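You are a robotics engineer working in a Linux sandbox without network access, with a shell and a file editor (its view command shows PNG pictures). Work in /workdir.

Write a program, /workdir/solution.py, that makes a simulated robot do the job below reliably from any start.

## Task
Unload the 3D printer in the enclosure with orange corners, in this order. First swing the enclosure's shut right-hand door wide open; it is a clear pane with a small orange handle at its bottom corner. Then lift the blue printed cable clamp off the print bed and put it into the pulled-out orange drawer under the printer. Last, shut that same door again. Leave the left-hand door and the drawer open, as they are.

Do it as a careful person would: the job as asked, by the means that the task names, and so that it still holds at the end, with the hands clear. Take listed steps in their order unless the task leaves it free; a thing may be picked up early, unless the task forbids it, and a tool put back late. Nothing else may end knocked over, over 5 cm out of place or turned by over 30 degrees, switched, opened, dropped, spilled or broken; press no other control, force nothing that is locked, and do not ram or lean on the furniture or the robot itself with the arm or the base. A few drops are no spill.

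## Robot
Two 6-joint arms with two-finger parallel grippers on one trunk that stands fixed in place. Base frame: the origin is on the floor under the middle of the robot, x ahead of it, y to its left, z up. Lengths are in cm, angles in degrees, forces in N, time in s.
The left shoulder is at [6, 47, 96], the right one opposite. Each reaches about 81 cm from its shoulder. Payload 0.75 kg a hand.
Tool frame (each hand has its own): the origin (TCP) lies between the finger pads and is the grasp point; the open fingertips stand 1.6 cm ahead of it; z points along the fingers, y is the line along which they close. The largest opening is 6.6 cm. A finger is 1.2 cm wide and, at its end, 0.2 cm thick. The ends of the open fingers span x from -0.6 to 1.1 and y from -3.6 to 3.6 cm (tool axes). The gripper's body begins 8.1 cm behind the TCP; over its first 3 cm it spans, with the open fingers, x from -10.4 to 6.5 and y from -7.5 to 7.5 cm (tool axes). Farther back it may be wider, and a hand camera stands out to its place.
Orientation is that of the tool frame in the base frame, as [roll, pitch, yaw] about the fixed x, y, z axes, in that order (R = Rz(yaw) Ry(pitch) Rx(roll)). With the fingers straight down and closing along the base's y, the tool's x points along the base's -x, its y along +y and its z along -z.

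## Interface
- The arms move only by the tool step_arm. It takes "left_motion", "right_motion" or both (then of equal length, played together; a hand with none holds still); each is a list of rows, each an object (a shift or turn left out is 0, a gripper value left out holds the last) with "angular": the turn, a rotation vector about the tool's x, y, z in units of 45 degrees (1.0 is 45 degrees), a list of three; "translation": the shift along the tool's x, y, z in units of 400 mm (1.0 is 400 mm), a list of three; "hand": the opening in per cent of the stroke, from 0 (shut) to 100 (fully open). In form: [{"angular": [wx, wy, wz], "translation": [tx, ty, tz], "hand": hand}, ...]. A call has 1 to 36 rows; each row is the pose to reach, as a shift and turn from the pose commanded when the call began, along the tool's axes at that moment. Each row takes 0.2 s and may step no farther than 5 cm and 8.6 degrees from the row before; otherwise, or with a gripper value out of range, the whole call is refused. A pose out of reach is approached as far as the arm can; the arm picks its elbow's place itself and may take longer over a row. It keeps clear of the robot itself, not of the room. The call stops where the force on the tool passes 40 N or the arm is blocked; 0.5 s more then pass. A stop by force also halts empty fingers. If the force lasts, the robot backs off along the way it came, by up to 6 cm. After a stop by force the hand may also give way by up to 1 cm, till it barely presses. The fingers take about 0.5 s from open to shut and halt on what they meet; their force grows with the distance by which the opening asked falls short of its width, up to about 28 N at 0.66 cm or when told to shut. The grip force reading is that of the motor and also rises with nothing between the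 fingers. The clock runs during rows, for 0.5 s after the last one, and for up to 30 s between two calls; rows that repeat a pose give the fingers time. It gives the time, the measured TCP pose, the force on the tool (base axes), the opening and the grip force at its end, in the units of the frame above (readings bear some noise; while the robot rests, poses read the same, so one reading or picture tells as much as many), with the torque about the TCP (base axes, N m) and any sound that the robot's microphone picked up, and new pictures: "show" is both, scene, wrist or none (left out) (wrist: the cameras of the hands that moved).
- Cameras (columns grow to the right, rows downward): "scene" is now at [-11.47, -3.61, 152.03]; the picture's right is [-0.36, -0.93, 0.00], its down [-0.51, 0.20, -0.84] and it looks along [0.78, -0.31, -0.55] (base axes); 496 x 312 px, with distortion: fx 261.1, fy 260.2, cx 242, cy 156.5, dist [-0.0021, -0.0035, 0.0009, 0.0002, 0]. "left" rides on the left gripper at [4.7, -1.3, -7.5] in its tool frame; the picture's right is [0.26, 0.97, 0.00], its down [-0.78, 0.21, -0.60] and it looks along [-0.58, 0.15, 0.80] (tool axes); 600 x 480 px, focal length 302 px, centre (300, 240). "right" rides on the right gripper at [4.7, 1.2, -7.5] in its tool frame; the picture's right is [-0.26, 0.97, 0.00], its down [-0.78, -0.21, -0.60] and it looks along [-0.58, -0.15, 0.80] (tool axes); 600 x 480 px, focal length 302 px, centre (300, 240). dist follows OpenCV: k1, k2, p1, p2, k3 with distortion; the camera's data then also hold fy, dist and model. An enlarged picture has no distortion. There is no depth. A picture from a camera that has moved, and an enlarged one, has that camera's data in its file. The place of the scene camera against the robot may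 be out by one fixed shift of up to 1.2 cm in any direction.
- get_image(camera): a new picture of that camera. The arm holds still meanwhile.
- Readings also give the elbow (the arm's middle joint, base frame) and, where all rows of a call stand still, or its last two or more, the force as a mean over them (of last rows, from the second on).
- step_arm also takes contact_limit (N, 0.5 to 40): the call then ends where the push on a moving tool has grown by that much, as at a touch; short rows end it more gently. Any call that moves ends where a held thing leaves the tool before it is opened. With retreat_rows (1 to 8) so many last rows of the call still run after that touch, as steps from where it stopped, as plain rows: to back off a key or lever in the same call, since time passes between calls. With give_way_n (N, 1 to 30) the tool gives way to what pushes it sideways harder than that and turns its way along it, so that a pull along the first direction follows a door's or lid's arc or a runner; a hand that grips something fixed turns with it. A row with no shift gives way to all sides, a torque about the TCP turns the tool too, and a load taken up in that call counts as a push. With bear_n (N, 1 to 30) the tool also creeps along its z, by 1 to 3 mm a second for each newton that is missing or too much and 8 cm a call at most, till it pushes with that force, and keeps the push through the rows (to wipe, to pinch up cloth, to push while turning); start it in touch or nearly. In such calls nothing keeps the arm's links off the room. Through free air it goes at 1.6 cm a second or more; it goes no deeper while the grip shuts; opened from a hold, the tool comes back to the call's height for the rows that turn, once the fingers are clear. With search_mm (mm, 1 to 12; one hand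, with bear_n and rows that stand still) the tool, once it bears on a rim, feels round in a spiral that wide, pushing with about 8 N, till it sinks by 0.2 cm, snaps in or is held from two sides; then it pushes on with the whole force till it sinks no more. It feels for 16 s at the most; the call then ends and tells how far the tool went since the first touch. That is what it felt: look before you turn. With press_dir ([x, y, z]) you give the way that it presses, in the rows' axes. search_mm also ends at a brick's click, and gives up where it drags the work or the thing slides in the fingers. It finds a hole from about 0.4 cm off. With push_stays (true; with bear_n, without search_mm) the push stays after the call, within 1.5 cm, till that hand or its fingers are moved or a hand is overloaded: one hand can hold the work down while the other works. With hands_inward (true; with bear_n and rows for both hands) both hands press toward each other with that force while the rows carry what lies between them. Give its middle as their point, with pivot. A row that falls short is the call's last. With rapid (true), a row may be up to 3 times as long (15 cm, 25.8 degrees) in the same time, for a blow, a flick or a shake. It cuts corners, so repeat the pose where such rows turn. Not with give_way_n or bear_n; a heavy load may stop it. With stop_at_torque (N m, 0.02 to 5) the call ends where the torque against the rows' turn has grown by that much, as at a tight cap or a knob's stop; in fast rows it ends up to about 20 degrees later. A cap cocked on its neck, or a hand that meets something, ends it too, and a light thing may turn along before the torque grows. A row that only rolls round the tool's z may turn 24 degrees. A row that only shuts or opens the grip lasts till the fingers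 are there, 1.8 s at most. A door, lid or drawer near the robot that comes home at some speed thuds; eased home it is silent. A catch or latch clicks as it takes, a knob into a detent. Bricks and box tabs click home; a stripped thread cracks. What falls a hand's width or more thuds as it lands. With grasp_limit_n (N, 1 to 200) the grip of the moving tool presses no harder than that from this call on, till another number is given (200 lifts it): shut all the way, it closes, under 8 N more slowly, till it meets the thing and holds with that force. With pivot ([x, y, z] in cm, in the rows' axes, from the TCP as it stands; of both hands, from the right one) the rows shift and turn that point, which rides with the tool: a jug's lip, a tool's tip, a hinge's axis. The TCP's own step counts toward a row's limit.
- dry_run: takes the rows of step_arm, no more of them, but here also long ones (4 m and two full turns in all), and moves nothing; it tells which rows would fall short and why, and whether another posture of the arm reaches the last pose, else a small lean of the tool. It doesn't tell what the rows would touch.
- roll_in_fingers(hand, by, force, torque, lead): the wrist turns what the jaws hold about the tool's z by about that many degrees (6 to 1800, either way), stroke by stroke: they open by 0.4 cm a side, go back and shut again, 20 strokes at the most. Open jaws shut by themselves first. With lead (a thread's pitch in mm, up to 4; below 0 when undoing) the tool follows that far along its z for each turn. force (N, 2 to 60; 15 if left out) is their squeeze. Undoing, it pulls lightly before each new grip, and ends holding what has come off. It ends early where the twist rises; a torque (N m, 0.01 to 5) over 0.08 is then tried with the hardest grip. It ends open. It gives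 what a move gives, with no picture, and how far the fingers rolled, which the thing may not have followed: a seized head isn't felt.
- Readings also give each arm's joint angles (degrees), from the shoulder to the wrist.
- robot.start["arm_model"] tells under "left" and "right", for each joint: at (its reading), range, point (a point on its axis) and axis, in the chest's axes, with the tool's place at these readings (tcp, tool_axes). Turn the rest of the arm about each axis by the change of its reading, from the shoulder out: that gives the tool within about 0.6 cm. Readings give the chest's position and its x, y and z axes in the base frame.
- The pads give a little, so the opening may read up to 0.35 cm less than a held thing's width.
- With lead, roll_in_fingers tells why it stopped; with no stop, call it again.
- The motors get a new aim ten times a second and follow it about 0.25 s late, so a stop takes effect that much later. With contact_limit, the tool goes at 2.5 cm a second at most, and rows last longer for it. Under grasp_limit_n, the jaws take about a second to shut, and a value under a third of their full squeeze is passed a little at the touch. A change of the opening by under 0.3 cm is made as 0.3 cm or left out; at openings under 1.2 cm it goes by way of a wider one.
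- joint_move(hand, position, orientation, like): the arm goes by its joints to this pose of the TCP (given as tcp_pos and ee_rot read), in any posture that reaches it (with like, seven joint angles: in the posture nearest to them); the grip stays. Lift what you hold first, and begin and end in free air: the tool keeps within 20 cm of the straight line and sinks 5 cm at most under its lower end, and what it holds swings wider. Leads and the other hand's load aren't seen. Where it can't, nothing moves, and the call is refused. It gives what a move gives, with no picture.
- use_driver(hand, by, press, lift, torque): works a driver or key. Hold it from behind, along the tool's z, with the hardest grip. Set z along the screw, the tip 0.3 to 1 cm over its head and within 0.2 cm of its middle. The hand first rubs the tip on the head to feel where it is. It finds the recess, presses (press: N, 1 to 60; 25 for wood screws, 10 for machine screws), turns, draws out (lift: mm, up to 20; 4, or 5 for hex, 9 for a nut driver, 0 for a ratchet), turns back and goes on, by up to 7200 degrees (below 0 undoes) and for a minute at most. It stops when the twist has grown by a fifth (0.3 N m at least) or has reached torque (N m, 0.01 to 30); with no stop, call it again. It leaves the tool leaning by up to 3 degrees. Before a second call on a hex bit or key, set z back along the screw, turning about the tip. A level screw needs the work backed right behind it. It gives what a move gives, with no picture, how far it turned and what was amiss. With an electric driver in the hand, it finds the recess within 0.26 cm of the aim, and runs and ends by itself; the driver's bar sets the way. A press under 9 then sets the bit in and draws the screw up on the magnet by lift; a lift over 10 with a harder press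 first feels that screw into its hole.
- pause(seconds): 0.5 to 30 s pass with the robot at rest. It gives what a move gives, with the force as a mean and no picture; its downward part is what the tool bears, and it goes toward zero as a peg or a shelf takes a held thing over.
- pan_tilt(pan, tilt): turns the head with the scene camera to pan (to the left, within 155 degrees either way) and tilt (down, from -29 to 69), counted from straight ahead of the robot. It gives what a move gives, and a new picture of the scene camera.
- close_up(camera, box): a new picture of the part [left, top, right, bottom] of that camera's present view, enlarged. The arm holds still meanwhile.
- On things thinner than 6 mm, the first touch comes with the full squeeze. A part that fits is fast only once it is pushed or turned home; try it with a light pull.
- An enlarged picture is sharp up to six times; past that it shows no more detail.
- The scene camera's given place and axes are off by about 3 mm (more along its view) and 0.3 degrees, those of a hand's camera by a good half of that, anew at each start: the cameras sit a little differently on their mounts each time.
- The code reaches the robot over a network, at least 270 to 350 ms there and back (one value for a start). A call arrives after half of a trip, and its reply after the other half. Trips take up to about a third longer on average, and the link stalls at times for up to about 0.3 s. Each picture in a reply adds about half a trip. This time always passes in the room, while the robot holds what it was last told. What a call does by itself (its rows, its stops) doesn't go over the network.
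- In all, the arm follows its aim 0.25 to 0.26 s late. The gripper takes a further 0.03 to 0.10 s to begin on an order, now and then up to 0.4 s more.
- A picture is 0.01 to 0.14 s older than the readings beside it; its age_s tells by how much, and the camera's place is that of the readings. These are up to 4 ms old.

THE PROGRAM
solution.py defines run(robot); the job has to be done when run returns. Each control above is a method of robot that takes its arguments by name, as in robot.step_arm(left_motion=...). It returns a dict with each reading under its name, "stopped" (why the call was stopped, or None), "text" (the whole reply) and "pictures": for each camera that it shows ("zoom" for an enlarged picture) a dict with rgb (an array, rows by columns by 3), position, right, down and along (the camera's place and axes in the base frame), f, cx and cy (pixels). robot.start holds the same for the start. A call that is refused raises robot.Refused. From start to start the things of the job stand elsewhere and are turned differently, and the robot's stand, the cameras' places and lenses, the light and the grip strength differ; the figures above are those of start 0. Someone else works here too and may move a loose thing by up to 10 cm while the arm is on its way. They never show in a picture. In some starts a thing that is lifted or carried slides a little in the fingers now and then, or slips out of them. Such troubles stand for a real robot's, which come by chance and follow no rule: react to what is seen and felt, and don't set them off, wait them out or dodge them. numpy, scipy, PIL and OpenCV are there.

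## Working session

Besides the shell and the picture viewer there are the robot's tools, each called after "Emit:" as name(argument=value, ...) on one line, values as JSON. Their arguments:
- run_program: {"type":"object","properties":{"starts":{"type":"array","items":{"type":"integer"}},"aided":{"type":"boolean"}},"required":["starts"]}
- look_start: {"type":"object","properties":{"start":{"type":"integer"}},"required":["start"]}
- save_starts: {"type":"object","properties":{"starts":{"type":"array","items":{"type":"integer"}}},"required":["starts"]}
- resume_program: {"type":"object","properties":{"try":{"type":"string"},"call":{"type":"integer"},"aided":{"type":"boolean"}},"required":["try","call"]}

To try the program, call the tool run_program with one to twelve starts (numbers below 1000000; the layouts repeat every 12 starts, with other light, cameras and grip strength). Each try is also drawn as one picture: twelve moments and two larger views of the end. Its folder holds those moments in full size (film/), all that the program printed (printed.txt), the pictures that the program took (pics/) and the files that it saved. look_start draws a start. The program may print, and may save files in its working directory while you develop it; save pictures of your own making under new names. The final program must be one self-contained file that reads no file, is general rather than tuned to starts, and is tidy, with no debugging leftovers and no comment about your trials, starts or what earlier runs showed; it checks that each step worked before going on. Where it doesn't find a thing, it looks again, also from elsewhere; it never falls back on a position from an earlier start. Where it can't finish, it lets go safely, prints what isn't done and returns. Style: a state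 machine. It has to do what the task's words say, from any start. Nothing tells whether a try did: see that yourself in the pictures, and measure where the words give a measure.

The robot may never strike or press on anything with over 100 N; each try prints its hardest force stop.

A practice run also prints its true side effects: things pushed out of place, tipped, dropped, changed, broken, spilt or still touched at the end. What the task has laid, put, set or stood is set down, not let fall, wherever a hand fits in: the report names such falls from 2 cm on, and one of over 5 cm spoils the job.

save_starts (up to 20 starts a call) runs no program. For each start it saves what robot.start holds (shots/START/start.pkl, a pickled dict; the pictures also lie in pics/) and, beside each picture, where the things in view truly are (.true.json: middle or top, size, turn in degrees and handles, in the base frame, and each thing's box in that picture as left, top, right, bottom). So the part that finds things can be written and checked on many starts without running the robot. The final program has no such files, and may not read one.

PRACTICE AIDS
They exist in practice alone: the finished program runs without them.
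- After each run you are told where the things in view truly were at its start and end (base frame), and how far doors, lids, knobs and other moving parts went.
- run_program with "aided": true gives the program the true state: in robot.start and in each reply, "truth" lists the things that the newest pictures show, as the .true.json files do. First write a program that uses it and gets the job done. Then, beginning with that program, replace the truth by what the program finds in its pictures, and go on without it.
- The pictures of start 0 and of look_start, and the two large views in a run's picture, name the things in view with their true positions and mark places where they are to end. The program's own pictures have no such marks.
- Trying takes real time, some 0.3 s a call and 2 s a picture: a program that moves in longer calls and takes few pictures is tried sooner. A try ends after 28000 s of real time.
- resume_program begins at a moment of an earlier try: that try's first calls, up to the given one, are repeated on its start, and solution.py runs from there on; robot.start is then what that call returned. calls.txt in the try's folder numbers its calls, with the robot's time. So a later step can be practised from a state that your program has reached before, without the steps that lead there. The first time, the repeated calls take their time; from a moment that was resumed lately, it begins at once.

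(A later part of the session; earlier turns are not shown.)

```bash
cd /workdir; for r in 012_start2 012_start3; do echo $r; sed -n '/== FIND_CLAMP/,/== SWING_BACK/p' runs/$r/log.txt | cut -c1-190 | grep -v 'sightings\|setting\|calib\| door [0-9.]*  TRUE' | sed 's/trim=\[[^]]*\]//; s/ door [0-9.]*$//'; done
```

```text
012_start2
  112 == FIND_CLAMP  TRUE clamp [ 8.6 28.   7.5] yaw -18 tilt 0
  112   fit 15 [ 0.31 -0.08  0.   -0.    0.    1.94] 76 0.62
  112   clamp [  8.14  28.03   6.5  160.  ] -> [  8.45  27.95   6.5  161.94] overlap 0.80 -> 0.88  TRUE clamp [ 8.6 28.   7.5] yaw -18 tilt 0
  112 == PICK_CLAMP  TRUE clamp [ 8.6 28.   7.5] yaw -18 tilt 0
  112   grasp left score 0.3 gap 1.9 skew 20 dip 20
  112   grasp right score -0.3 gap 2.2 skew 40 dip 20
  112   place [ -6.24  12.    -9.9  -72.  ] score 2.3 gap 1.1 dip 56 tilt 36 cpu 0.7
  112   route 11 len 160 gap 3.6 cpu 0.2
  126   l p=[-8.05 19.67 10.25] miss=[-0.05 -0.33  0.25] e=65 up=1  F=[-2.  1.  4.] w=6.61 
  126   fit 17 [ 0.09 -0.07  0.06 -0.11 -0.07 -0.  ] 12 0.09
  126   fit 18 [ 1.42  1.1  -0.23  7.21 -4.29 -1.2 ] 145 0.78
  128   grip 6.3 -> 6.3
  128   route 2 len 20 gap 3.3 cpu 0.0
  131   l p=[ 3.52 28.34 12.11] miss=[ 0.16  0.05 -0.08] e=76 up=1  F=[ 0. -2.  5.] w=6.3 
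  131   fit 19 [0. 0. 0. 0. 0. 0.] 0 0.0
  131   fit 20 [0. 0. 0. 0. 0. 0.] 0 0.0
  131   fit 21 [ 0.08 -0.15  0.04  0.    0.    0.18] 23 0.28
  131   clamp [  8.45  27.95   6.5  161.94] -> [  8.52  27.8    6.55 162.12] overlap 0.47 -> 0.48  TRUE clamp [ 8.6 28.   7.5] yaw -18 tilt 0
  131 PRINT Setback in PICK_CLAMP: the clamp is no longer where it was
  131 == RECOVER  TRUE clamp [ 8.6 28.   7.5] yaw -18 tilt 0
  133   grip 6.6 -> 6.61
  133   fit 23 [ 0.    0.01 -0.   -0.    0.    0.15] 38 0.7
  133 == FIND_CLAMP  TRUE clamp [ 8.6 28.   7.5] yaw -18 tilt 0
  133   route 9 len 163 gap 3.2 cpu 0.2
  146   l p=[-29.13  67.23  18.85] miss=[ 0.06  0.24 -0.12] e=115 up=0  F=[ 8. -1.  8.] w=6.61 
  146   fit 25 [ 0.31 -0.08  0.   -0.    0.    1.98] 74 0.6
  146   clamp [  8.14  28.03   6.5  160.  ] -> [  8.44  27.95   6.5  161.98] overlap 0.80 -> 0.88  TRUE clamp [ 8.6 28.   7.5] yaw -18 tilt 0
  146 == PICK_CLAMP  TRUE clamp [ 8.6 28.   7.5] yaw -18 tilt 0
  146   grasp left score 0.4 gap 1.8 skew 24 dip 28
  146   grasp right score -0.3 gap 2.2 skew 40 dip 20
  146   place [ -6.24  12.    -9.9  -72.  ] score 2.6 gap 1.1 dip 56 tilt 28 cpu 0.9
  146   grip 6.6 -> 6.61
  146   route 11 len 147 gap 2.9 cpu 0.2
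  158   l p=[ 3.7  27.75 12.73] miss=[ 0.08 -0.31  0.09] e=64 up=1  F=[ 2. -1.  4.] w=6.61 
  158   fit 27 [0. 0. 0. 0. 0. 0.] 0 0.0
  158   fit 28 [0. 0. 0. 0. 0. 0.] 0 0.0
  158   fit 29 [ 0.07  0.05  0.12  0.   -0.    0.02] 10 0.13
  158   clamp [  8.44  27.95   6.5  161.98] -> [  8.51  28.     6.62 162.01] overlap 0.58 -> 0.64  TRUE clamp [ 8.6 28.   7.5] yaw -18 tilt 0
  160   l p=[ 4.83 28.29 10.55] miss=[-0.07  0.06  0.08] e=66 up=1  F=[ 2. -4.  6.] w=6.61 
  160   fit 30 [0. 0. 0. 0. 0. 0.] 0 0.0
  160   fit 31 [0. 0. 0. 0. 0. 0.] 0 0.0
  160   fit 32 [ 0.06 -0.17  0.07  0.    0.   -0.27] 10 0.12
  160   clamp [  8.51  28.     6.62 162.01] -> [  8.57  27.83   6.69 161.73] overlap 0.60 -> 0.66  TRUE clamp [ 8.6 28.   7.5] yaw -18 tilt 0
  163   l p=[ 6.04 28.19  8.79] miss=[0.1  0.02 0.13] e=65 up=1  F=[-14.  15.  -1.] w=6.61 T
  165   grip 0 -> 2.38
  167   l p=[ 3.79 28.09 13.25] miss=[0.04 0.13 0.41] e=65 up=0  F=[ 3. -3. -7.] w=2.38 
  167 == STOW_CLAMP  TRUE clamp [ 7.2 28.7 12.1] yaw 6 tilt 1
  167   route 12 len 45 gap 1.5 cpu 0.1
  172   l p=[-6.61 13.27  1.25] miss=[ 0.03  0.02 -0.1 ] e=52 up=1  F=[-0. -2.  4.] w=2.38 
  172   fit 33 [-0.39  0.    0.35  0.73  0.01 -1.  ] 32 0.32
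  172   fit 34 [-0.25 -0.5   0.54  0.4   1.52 -1.47] 68 0.67
  175   l p=[-6.73 13.13  1.4 ] miss=[-0.09 -0.11  0.05] e=50 up=1  F=[-18.  22.  -4.] w=2.38 
  177   l p=[-6.81 13.09 -4.19] miss=[-0.17 -0.15 -0.04] e=56 up=1  F=[ 4. -4.  6.] w=2.38 
  180   l p=[-6.62 14.29 -7.11] miss=[0.36 0.01 0.6 ] e=63 up=1  F=[ 3. -4.  8.] w=2.38 T
  182   grip 3.8 -> 3.78
  185   l p=[-6.78 14.36 -0.78] miss=[0.2  0.08 0.42] e=58 up=0  F=[-1.  2. -7.] w=3.78 
  185 == FIND_CLAMP  TRUE clamp [-5.6 11.5 -9. ] yaw -72 tilt 0
  185   route 11 len 161 gap 1.7 cpu 0.2
  196   l p=[-30.32  67.19  18.73] miss=[-0.17  0.16 -0.22] e=116 up=0  F=[7. 1. 7.] w=3.78 
  196   fit 36 [-0.2   0.05 -0.    0.   -0.   -1.59] 54 0.45
  196   clamp [ -5.49  11.45  -9.9  110.  ] -> [ -5.69  11.49  -9.9  108.41] overlap 0.67 -> 0.67  TRUE clamp [-5.6 11.5 -9. ] yaw -72 tilt 0
  196 == SWING_BACK  TRUE clamp [-5.6 11.5 -9. ] yaw -72 tilt 0
012_start3
  101 == FIND_CLAMP  TRUE clamp [ 9.5 15.   7.5] yaw 47 tilt 0
  101   fit 15 [ 0.27 -0.07  0.   -0.    0.   -1.81] 85 0.61
  101   clamp [ 9.24 15.    6.5  50.  ] -> [ 9.51 14.93  6.5  48.19] overlap 0.84 -> 0.91  TRUE clamp [ 9.5 15.   7.5] yaw 47 tilt 0
  101 == PICK_CLAMP  TRUE clamp [ 9.5 15.   7.5] yaw 47 tilt 0
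  101   grasp left score -inf gap -inf skew -48 dip 20
  101   grasp right score 0.8 gap 1.8 skew -24 dip 44
  101   place [ -4.87   8.25  -9.9  -16.  ] score 3.6 gap 1.5 dip 56 tilt 12 cpu 2.8
  101   grip 6.6 -> 6.6
  101   route 14 len 167 gap 2.4 cpu 0.5
  115   r p=[ 6.26 12.73 13.25] miss=[ 0.31  0.08 -0.14] e=57 up=1  F=[-17. -16.  -6.] w=6.6 
  115   fit 17 [0. 0. 0. 0. 0. 0.] 0 0.0
  115   fit 18 [0. 0. 0. 0. 0. 0.] 0 0.0
  115   fit 19 [0. 0. 0. 0. 0. 0.] 0 0.0
  115   clamp [ 9.51 14.93  6.5  48.19] -> [ 9.51 14.93  6.5  48.19] overlap 0.00 -> 0.00  TRUE clamp [17.5 17.6  7.5] yaw 44 tilt 0
  115 PRINT Setback in PICK_CLAMP: the clamp is no longer where it was
  115 == RECOVER  TRUE clamp [17.5 17.6  7.5] yaw 44 tilt 0
  115   grip 6.6 -> 6.6
  115   fit 21 [-0.01 -0.   -0.03  0.   -0.    0.15] 32 0.59
  115 == FIND_CLAMP  TRUE clamp [17.5 17.6  7.5] yaw 44 tilt 0
  115   route 17 len 151 gap 2.3 cpu 0.4
  126   r p=[-29.03 -27.74  18.98] miss=[-0.05 -0.28 -0.04] e=115 up=0  F=[7. 2. 9.] w=6.6 
  126   fit 23 [ 0.23 -0.07  0.   -0.    0.    4.85] 82 0.57
  126   clamp [17.3  17.55  6.5  40.  ] -> [17.52 17.48  6.5  44.85] overlap 0.85 -> 0.91  TRUE clamp [17.5 17.6  7.5] yaw 44 tilt 0
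  126 == PICK_CLAMP  TRUE clamp [17.5 17.6  7.5] yaw 44 tilt 0
  126   grasp left score -inf gap -inf skew -48 dip 20
  126   grasp right score -1.0 gap 0.5 skew -24 dip 32
  126   place [ -4.87   8.25  -9.9  -16.  ] score 3.1 gap 1.5 dip 56 tilt 24 cpu 2.8
  126   grip 6.6 -> 6.6
  126   route 13 len 194 gap 0.9 cpu 0.3
  142   r p=[13.45 15.59 12.7 ] miss=[ 0.05  0.33 -0.15] e=37 up=1  F=[-22. -20.  -6.] w=6.6 
  142   fit 25 [0. 0. 0. 0. 0. 0.] 0 0.0
  142   fit 26 [0. 0. 0. 0. 0. 0.] 0 0.0
  142   fit 27 [ 0.09  0.21  0.15  0.    0.   -0.18] 37 0.46
  142   clamp [17.52 17.48  6.5  44.85] -> [17.61 17.69  6.65 44.67] overlap 0.72 -> 0.81  TRUE clamp [17.5 17.6  7.5] yaw 44 tilt 0
  144   r p=[14.62 15.81 10.74] miss=[ 0.05 -0.07  0.11] e=34 up=1  F=[-21. -19.  -3.] w=6.6 
  144   fit 28 [0. 0. 0. 0. 0. 0.] 0 0.0
  144   fit 29 [0. 0. 0. 0. 0. 0.] 0 0.0
  144   fit 30 [ 0.03  0.07  0.1   0.   -0.   -0.08] 57 0.66
  144   clamp [17.61 17.69  6.65 44.67] -> [17.64 17.76  6.75 44.59] overlap 0.84 -> 0.86  TRUE clamp [17.5 17.6  7.5] yaw 44 tilt 0
  147   r p=[15.53 16.25  8.65] miss=[ 0.05 -0.04 -0.13] e=31 up=1  F=[-14. -12.   1.] w=6.6 T
  149   grip 0 -> 2.41
  152   r p=[13.46 15.53 12.63] miss=[-0.05 -0.02 -0.47] e=37 up=0  F=[27. 24.  2.] w=2.41 
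  152 == STOW_CLAMP  TRUE clamp [17.2 16.3 11.5] yaw 13 tilt 0
  152   route 11 len 58 gap 1.0 cpu 0.1
  156   r p=[-6.28  8.78  1.29] miss=[0.07 0.11 0.27] e=81 up=1  F=[-1.  0.  4.] w=2.41 
  156   fit 31 [-0.01  0.1   0.11  0.31  0.01 -0.23] 63 0.84
  158   r p=[-6.37  8.71  1.09] miss=[-0.02  0.03  0.07] e=81 up=1  F=[1. 2. 6.] w=2.41 
  160   r p=[-6.4   8.54 -4.36] miss=[-0.04 -0.14  0.12] e=86 up=1  F=[1. 3. 6.] w=2.41 
  163   r p=[-6.83  8.91 -7.1 ] miss=[ 0.35 -0.    0.61] e=88 up=1  F=[ 0.  0. 13.] w=2.41 T
  164   grip 3.8 -> 3.74
  167   r p=[-7.3   9.02 -1.17] miss=[-0.12  0.11  0.04] e=84 up=0  F=[ 0. -2. -9.] w=3.81 
  167 == FIND_CLAMP  TRUE clamp [-3.5  7.4 -8.4] yaw -33 tilt 36
  167   route 9 len 133 gap 2.7 cpu 0.3
  174   r p=[-29.13 -27.49  18.76] miss=[-0.04  0.06 -0.23] e=116 up=0  F=[9. 2. 7.] w=3.81 
  174   fit 33 [-0.05 -0.08  0.   -0.   -0.   -2.11] 21 0.18
  174   clamp [ -3.53   7.69  -9.9  150.  ] -> [ -3.57   7.61  -9.9  147.89] overlap 0.47 -> 0.48  TRUE clamp [-3.5  7.4 -8.4] yaw -33 tilt 36
  174 == SWING_BACK  TRUE clamp [-3.5  7.4 -8.4] yaw -33 tilt 36
```

```bash
cd /workdir/dev; ls -la; wc -l p[1-9].py; cat build.sh; cat p1.py
```

```text
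total 40340
drwxr-xr-x 2 agent agent     4096 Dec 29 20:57 .
drwxr-xr-x 8 agent agent     4096 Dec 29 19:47 ..
-rw-r--r-- 1 agent agent 20485809 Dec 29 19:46 ba.pkl
-rwxr-xr-x 1 agent agent       92 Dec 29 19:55 build.sh
-rw-r--r-- 1 agent agent      847 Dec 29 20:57 d1.py
-rw-r--r-- 1 agent agent      974 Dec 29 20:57 d2.py
-rw-r--r-- 1 agent agent     1232 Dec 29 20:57 d3.py
-rw-r--r-- 1 agent agent     4961 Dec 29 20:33 dbg.py
-rw-r--r-- 1 agent agent     1168 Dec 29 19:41 e1.py
-rw-r--r-- 1 agent agent     1553 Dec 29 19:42 e2.py
-rw-r--r-- 1 agent agent      926 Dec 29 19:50 e3.py
-rw-r--r-- 1 agent agent     3193 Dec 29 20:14 e4.py
-rw-r--r-- 1 agent agent      892 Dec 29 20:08 e5.py
-rw-r--r-- 1 agent agent     6074 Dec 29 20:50 e6.py
-rw-r--r-- 1 agent agent     1354 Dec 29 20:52 e7.py
-rw-r--r-- 1 agent agent      111 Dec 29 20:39 ed.py
-rw-r--r-- 1 agent agent     1881 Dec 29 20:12 f1.py
-rw-r--r-- 1 agent agent 20489761 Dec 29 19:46 fits.pkl
-rw-r--r-- 1 agent agent     1757 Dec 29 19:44 g0.py
-rw-r--r-- 1 agent agent      987 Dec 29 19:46 g1.py
-rw-r--r-- 1 agent agent     2267 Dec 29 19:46 g2.py
-rw-r--r-- 1 agent agent     1014 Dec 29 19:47 g3.py
-rw-r--r-- 1 agent agent     1045 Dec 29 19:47 g4.py
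-rw-r--r-- 1 agent agent     1199 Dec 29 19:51 g5.py
-rw-r--r-- 1 agent agent     1602 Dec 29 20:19 g6.py
-rw-r--r-- 1 agent agent     3609 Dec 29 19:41 lib.py
-rwxr-xr-x 1 agent agent       64 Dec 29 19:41 mk.sh
-rw-r--r-- 1 agent agent     3946 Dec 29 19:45 model.py
-rw-r--r-- 1 agent agent    10401 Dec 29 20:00 old_p1.py
-rw-r--r-- 1 agent agent     4455 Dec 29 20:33 old_p5.py
-rw-r--r-- 1 agent agent    11800 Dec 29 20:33 p1.py
-rw-r--r-- 1 agent agent    19493 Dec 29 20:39 p2.py
-rw-r--r-- 1 agent agent    13047 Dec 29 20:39 p3.py
-rw-r--r-- 1 agent agent    12111 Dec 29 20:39 p4.py
-rw-r--r-- 1 agent agent     5144 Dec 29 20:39 p5.py
-rw-r--r-- 1 agent agent    10312 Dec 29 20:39 p6.py
-rw-r--r-- 1 agent agent      836 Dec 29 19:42 sheet.py
-rw-r--r-- 1 agent agent     1423 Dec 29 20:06 show.py
-rw-r--r-- 1 agent agent    71907 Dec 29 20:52 sol.py
-rw-r--r-- 1 agent agent     1009 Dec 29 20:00 t1.py
-rw-r--r-- 1 agent agent     1437 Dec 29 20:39 t2.py
-rw-r--r-- 1 agent agent      725 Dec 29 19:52 t3.py
-rw-r--r-- 1 agent agent     1070 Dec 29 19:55 t4.py
-rw-r--r-- 1 agent agent      579 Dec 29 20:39 t5.py
-rw-r--r-- 1 agent agent     4622 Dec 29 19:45 vis.py
  267 p1.py
  392 p2.py
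  271 p3.py
  260 p4.py
  119 p5.py
  257 p6.py
 1566 total
#!/bin/bash
cd /workdir/dev; cat $(ls p[1-9].py) > sol.py; cat sol.py "$@" > ../solution.py
"""Unload the 3D printer: open the right door, put the clamp into the drawer, shut the door.

Lengths are in cm and angles in degrees. All planning is done in the enclosure's frame: its
origin is at the foot of the right door's hinge, x points into the enclosure, y to the left, z up.
"""
import collections
import contextlib
import copy
import enum
import itertools

import cv2
import numpy as np
from scipy.ndimage import map_coordinates
from scipy.optimize import least_squares
from scipy.spatial import ConvexHull
from scipy.spatial.distance import cdist
from scipy.spatial.transform import Rotation


# ------------------------------------------------------------------------------------ geometry

def vec(*values):
    return np.array(values, float)


def turn(axis, degrees):
    """Rotation matrices about the x (0), y (1) or z (2) axis."""
    angle = np.radians(np.asarray(degrees, float))
    i, j = (axis + 1) % 3, (axis + 2) % 3
    rot = np.zeros(angle.shape + (3, 3))
    rot[..., axis, axis] = 1
    rot[..., i, i] = rot[..., j, j] = np.cos(angle)
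    rot[..., j, i] = np.sin(angle)
    rot[..., i, j] = -np.sin(angle)
    return rot


def apply(rot, v):
    return (rot @ np.asarray(v, float)[..., None])[..., 0]


def rotvec(rot):
    return Rotation.from_matrix(rot).as_rotvec(degrees=True)


def from_rotvec(v):
    return Rotation.from_rotvec(v, degrees=True).as_matrix()


def aim(heading, dip, roll=0.0):
    """Tool axes with the fingers along this heading, dipped below the level and rolled."""
    return turn(2, heading) @ turn(1, 90 + np.asarray(dip, float)) @ turn(2, roll)


def grid(*axes):
    """One flat array per axis, which together hold every combination."""
    return np.array(list(itertools.product(*axes)), float).T


def corners(x0, x1, y0, y1, z0, z1):
    return grid((x0, x1), (y0, y1), (z0, z1)).T


def beads(start, end, count):
    return np.linspace(start, end, count, axis=-2)


# ------------------------------------------------------------------------ the room and the arms

TABLE_HEIGHT = 93.0
BED_Z = 6.5
DRAWER_FLOOR_Z = -9.9
DRAWER_Y = (4.0, 20.6)
DOOR_WIDTH = 21.8
LEFT_HINGE = vec(0, 44.2, 0)

FIXED_BOXES = (
    (0.5, 55.6, -5.5, 49.7, -5.0, 0.0),         # table top
    (0.5, 55.6, -5.5, 49.7, 43.2, 62.0),        # roof and what stands on it
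    (0.5, 5.7, -5.5, 0.0, -93.0, 43.2),         # right post
    (0.5, 5.7, 44.2, 49.7, -93.0, 43.2),        # left post
    (-1.0, 0.5, 45.7, 49.0, 3.0, 11.0),         # power button
    (5.0, 55.6, -5.0, -2.0, 0.0, 43.2),         # right pane
    (5.0, 55.6, 46.2, 49.2, 0.0, 43.2),         # left pane
    (1.6, 6.0, 5.3, 32.2, 0.0, 3.5),            # printer's panel, with its keys and dial
    (2.4, 6.0, 5.3, 32.2, 0.0, 5.1),
    (4.7, 30.0, 5.3, 32.2, 0.0, BED_Z),         # print bed and its tab
    (2.6, 5.0, 21.5, 29.5, 6.2, BED_Z),
    (22.5, 31.0, 8.5, 15.0, 26.5, 43.0),        # print head
    (27.0, 37.0, -2.0, 44.0, 27.5, 43.0),       # gantry
    (28.5, 39.0, 0.0, 7.5, 0.0, 43.0),          # right column
    (28.5, 39.0, 31.5, 44.0, 0.0, 43.0),        # left column
    (-1.8, 1.0, 21.8, 38.5, -10.2, -5.4),       # shut drawer
    (4.0, 60.0, -84.0, -27.5, -93.0, 62.0),     # the black enclosure and the room its door takes
    (-6.0, 4.0, -34.0, -30.6, 3.5, 57.0),
    (-17.4, -6.0, -32.0, -28.9, 3.5, 57.0))
DOOR_BOXES = np.array([(-0.3, 0.3, -0.5, DOOR_WIDTH, 0.3, 43.2),        # pane
                       (-2.9, 0.3, 18.6, DOOR_WIDTH, 0.3, 1.7)])        # handle
ROBOT_BOXES = ((-20.0, 21.0, -62.0, 62.0, 0.0, 84.0), (-24.0, -6.0, -9.0, 9.0, 84.0, 160.0))

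UPPER_ARM, FOREARM, HAND = vec(5.955, 0, 30), 30.0, 19.97
JOINT_LEVERS = vec(1.1, 1.1, 0.8, 0.3, 0.35, 0.2)   # how far a degree moves the hand
FULL_OPENING = 6.6
FINGERTIP = 1.6
FINGER_BALLS = np.array([  # x, y beyond the pad, z, radius
    (0.25, 0.1, 1.2, 0.5), (0.2, 0.4, -0.2, 0.8), (0.1, 0.8, -2.0, 1.2), (0.0, 1.4, -4.2, 1.7),
    (0.0, 2.1, -6.5, 2.1)])
HAND_BALLS = np.array(  # the rail, the bracket, the wrist
    [(0, y, -8.6, r) for y, r in ((-5.6, 2.4), (-2.8, 2.8), (0, 3.0), (2.8, 2.8), (5.6, 2.4))]
    + [(-8.2, 0, -10.6, 2.9), (-4.8, 0, -12.0, 2.3), (0, 0, -13.0, 3.0), (0, 0, -16.5, 3.2)])
CAMERA_BALL = vec(5.3, 1.35, -8.3, 1.4)
FOREARM_RADII = vec(3.6, 3.4, 3.3, 3.3, 3.3, 3.5, 3.8, 4.2, 4.6, 5.0, 5.3)
UPPER_ARM_RADII = np.full(8, 5.3)
NO_BALLS = np.zeros((0, 4))


def box_distance(points, boxes):
    """Signed distance of each point from the nearest of the axis-aligned boxes."""
    boxes = np.asarray(boxes, np.float32).reshape(-1, 3, 2)
    points = np.moveaxis(points, -1, 0).astype(np.float32, order="C")
    best = np.full(points.shape[1:], np.inf, np.float32)
    for box in boxes:
        x, y, z = (np.maximum(low - p, p - high) for (low, high), p in zip(box, points))
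        outside = np.sqrt(np.maximum(x, 0) ** 2 + np.maximum(y, 0) ** 2 + np.maximum(z, 0) ** 2)
        best = np.minimum(best, outside + np.minimum(np.maximum(np.maximum(x, y), z), 0))
    return best


def ball_distance(points, balls):
    """Signed distance of each point from the nearest of the balls (x, y, z, radius)."""
    if not len(balls) or not points.size:
        return np.full(points.shape[:-1], np.inf)
    apart = cdist(points.reshape(-1, 3), balls[:, :3]) - balls[:, 3]
    return apart.min(1).reshape(points.shape[:-1])


class Room:
    """What is known of the enclosure and of the things in it."""

    def __init__(self, site):
        self.site = np.array(site, float)   # the enclosure's x, y, z and yaw in the base frame
        self.door = 0.0
        self.left_door = 100.0
        self.drawer_front = -13.0
        self.drawer_contents = NO_BALLS
        self.clamp_balls = NO_BALLS

    def from_base(self, points):
        return (points - self.site[:3]) @ turn(2, self.site[3])

    def to_base(self, points):
        return points @ turn(2, self.site[3]).T + self.site[:3]

    def drawer_walls(self):
        front, (right, left) = self.drawer_front, DRAWER_Y
        return [(x0, x1, y0, y1, -10.3, -5.5) for x0, x1, y0, y1 in (
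            (front, front + 0.3, right, left), (front, 1, right, right + 0.3),
            (front, 1, left - 0.3, left))]

    def distance(self, points):
        """Distance from everything but the right door and the clamp."""
        floor = (self.drawer_front - 2, 1, *DRAWER_Y, -10.3, DRAWER_FLOOR_Z)
        mirrored = ((points - LEFT_HINGE) * vec(1, -1, 1)) @ turn(2, self.left_door)
        return np.min([box_distance(points, [*FIXED_BOXES, *self.drawer_walls(), floor]),
                       box_distance(mirrored, DOOR_BOXES) - 0.3,
                       box_distance(self.to_base(points), ROBOT_BOXES),
                       ball_distance(points, self.drawer_contents)], axis=0)


def links(q):
    """Elbow and wrist, seen from the shoulder, and the tool's axes at joint angles q."""
    upper = turn(2, q[..., 0]) @ turn(1, q[..., 1])
    fore = upper @ turn(1, q[..., 2])
    elbow = upper @ UPPER_ARM
    tool = fore @ turn(2, q[..., 3]) @ turn(1, q[..., 4]) @ turn(2, q[..., 5])
    return elbow, elbow + FOREARM * fore[..., 2], tool


def forward(q):
    """The TCP, seen from the shoulder, and the tool's axes at joint angles q."""
    _, wrist, rot = links(np.asarray(q, float))
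    return wrist + HAND * rot[..., 2], rot


def inverse(tcp, rot):
    """Joint angles for tool poses that are given from the shoulder."""
    w = tcp - HAND * rot[..., 2]
    upper, kink = np.linalg.norm(UPPER_ARM), np.arctan2(UPPER_ARM[0], UPPER_ARM[2])
    cosine = ((w ** 2).sum(-1) - upper ** 2 - FOREARM ** 2) / (2 * upper * FOREARM)
    bend = np.arccos(np.clip(cosine, -1, 1))
    lift = (np.arctan2(np.hypot(w[..., 0], w[..., 1]), w[..., 2])
            - np.arctan2(FOREARM * np.sin(bend), upper + FOREARM * np.cos(bend)))
    waist = np.arctan2(w[..., 1], w[..., 0])
    m = turn(1, -np.degrees(lift + bend)) @ turn(2, -np.degrees(waist)) @ rot
    return np.degrees(np.stack([
        waist, lift - kink, bend + kink, np.arctan2(m[..., 1, 2], m[..., 0, 2]),
        np.arccos(np.clip(m[..., 2, 2], -1, 1)), np.arctan2(m[..., 2, 1], -m[..., 2, 0])], -1))


class ArmModel:
    """An arm's poses and clearances in the enclosure's frame, in true joint angles."""

    def __init__(self, room, shoulder, limits):
        self.room, self.shoulder = room, shoulder
        self.low, self.high = limits[:, 0] + 8, limits[:, 1] - 8
        self.low[4] = 14            # the wrist stays bent one way, off its singular posture
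        self.low[2] = 22            # the elbow is never quite straight
        self.load = NO_BALLS        # what the hand holds, in the tool's frame
        self.other_arm = NO_BALLS   # the idle arm

    def pose(self, q):
        tcp, rot = forward(q)
        return self.room.from_base(self.shoulder + tcp), turn(2, -self.room.site[3]) @ rot

    def solve(self, tcp, rot):
        """Joint angles for tool poses; NaN where a pose is out of reach."""
        q = inverse(self.room.to_base(tcp) - self.shoulder, turn(2, self.room.site[3]) @ rot)
        return np.where(((q < self.low) | (q > self.high)).any(-1, keepdims=True), np.nan, q)

    def balls(self, q, opening):
        """Balls round the fingers, the load, the hand, the forearm and the upper arm, in order."""
        elbow, wrist, rot = links(q)
        finger = FINGER_BALLS + vec(0, opening / 2, 0, 0)
        camera = CAMERA_BALL * vec(1, -np.sign(self.shoulder[1]), 1, 1)
        tool = np.r_[finger, finger * vec(1, -1, 1, 1), self.load, HAND_BALLS, [camera]]
        centres = np.concatenate([
            wrist[:, None] + (tool[:, :3] + vec(0, 0, HAND)) @ rot.transpose(0, 2, 1),
            beads(wrist, elbow, len(FOREARM_RADII)),
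            beads(elbow * 7 / 8, elbow * 0, len(UPPER_ARM_RADII))], 1)
        return (self.room.from_base(centres + self.shoulder),
                np.r_[tool[:, 3], FOREARM_RADII, UPPER_ARM_RADII])

    def clearance(self, q, opening, door=None, working=False):
        """Least gap to the surroundings for each posture; -inf for one that is out of reach.

        The fingers of a working hand are meant to be at the door or the clamp, and may come
        closer to other things than the rest of the arm.
        """
        shape = q.shape[:-1]
        door = np.broadcast_to(self.room.door if door is None else door, shape).ravel()
        q = q.reshape(-1, 6)
        result = np.full(len(q), -np.inf)
        valid = ~np.isnan(q[:, 0])
        points, radii = self.balls(q[valid], opening)
        gap = np.minimum(self.room.distance(points), ball_distance(points, self.other_arm) - 2)
        work_gap = np.minimum(box_distance(points @ turn(2, door[valid]), DOOR_BOXES),
                              ball_distance(points, self.room.clamp_balls))
        fingers = 2 * len(FINGER_BALLS)
        if working:
            work_gap[:, :fingers] = np.inf
            gap[:, :fingers] += np.tile(vec(1.5, 1.3, 1.2, 0.8, 0.4), 2)
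            gap[:, fingers:fingers + len(self.load)] = np.inf
        gap = np.minimum(gap, work_gap)
        tool = fingers + len(self.load) + len(HAND_BALLS) + 1
        gap[:, :tool] = np.minimum(gap[:, :tool], self.own_gap(points, radii, tool))
        result[valid] = (gap - radii).min(1)
        return result.reshape(shape)

    @staticmethod
    def own_gap(centres, radii, tool):
        """Distance of the tool's balls from the arm's own links, from mid-forearm to its foot."""
        own = np.concatenate([centres[:, tool + 5::2], centres[:, -1:] - vec(0, 0, 9)], 1)
        own_radii = np.r_[radii[tool + 5::2], 9.0] - 2
        squares = ((centres[:, :tool] ** 2).sum(-1)[..., None] + (own ** 2).sum(-1)[:, None]
                   - 2 * centres[:, :tool] @ own.transpose(0, 2, 1))
        return (np.sqrt(np.maximum(squares, 0)) - own_radii).min(-1)
```

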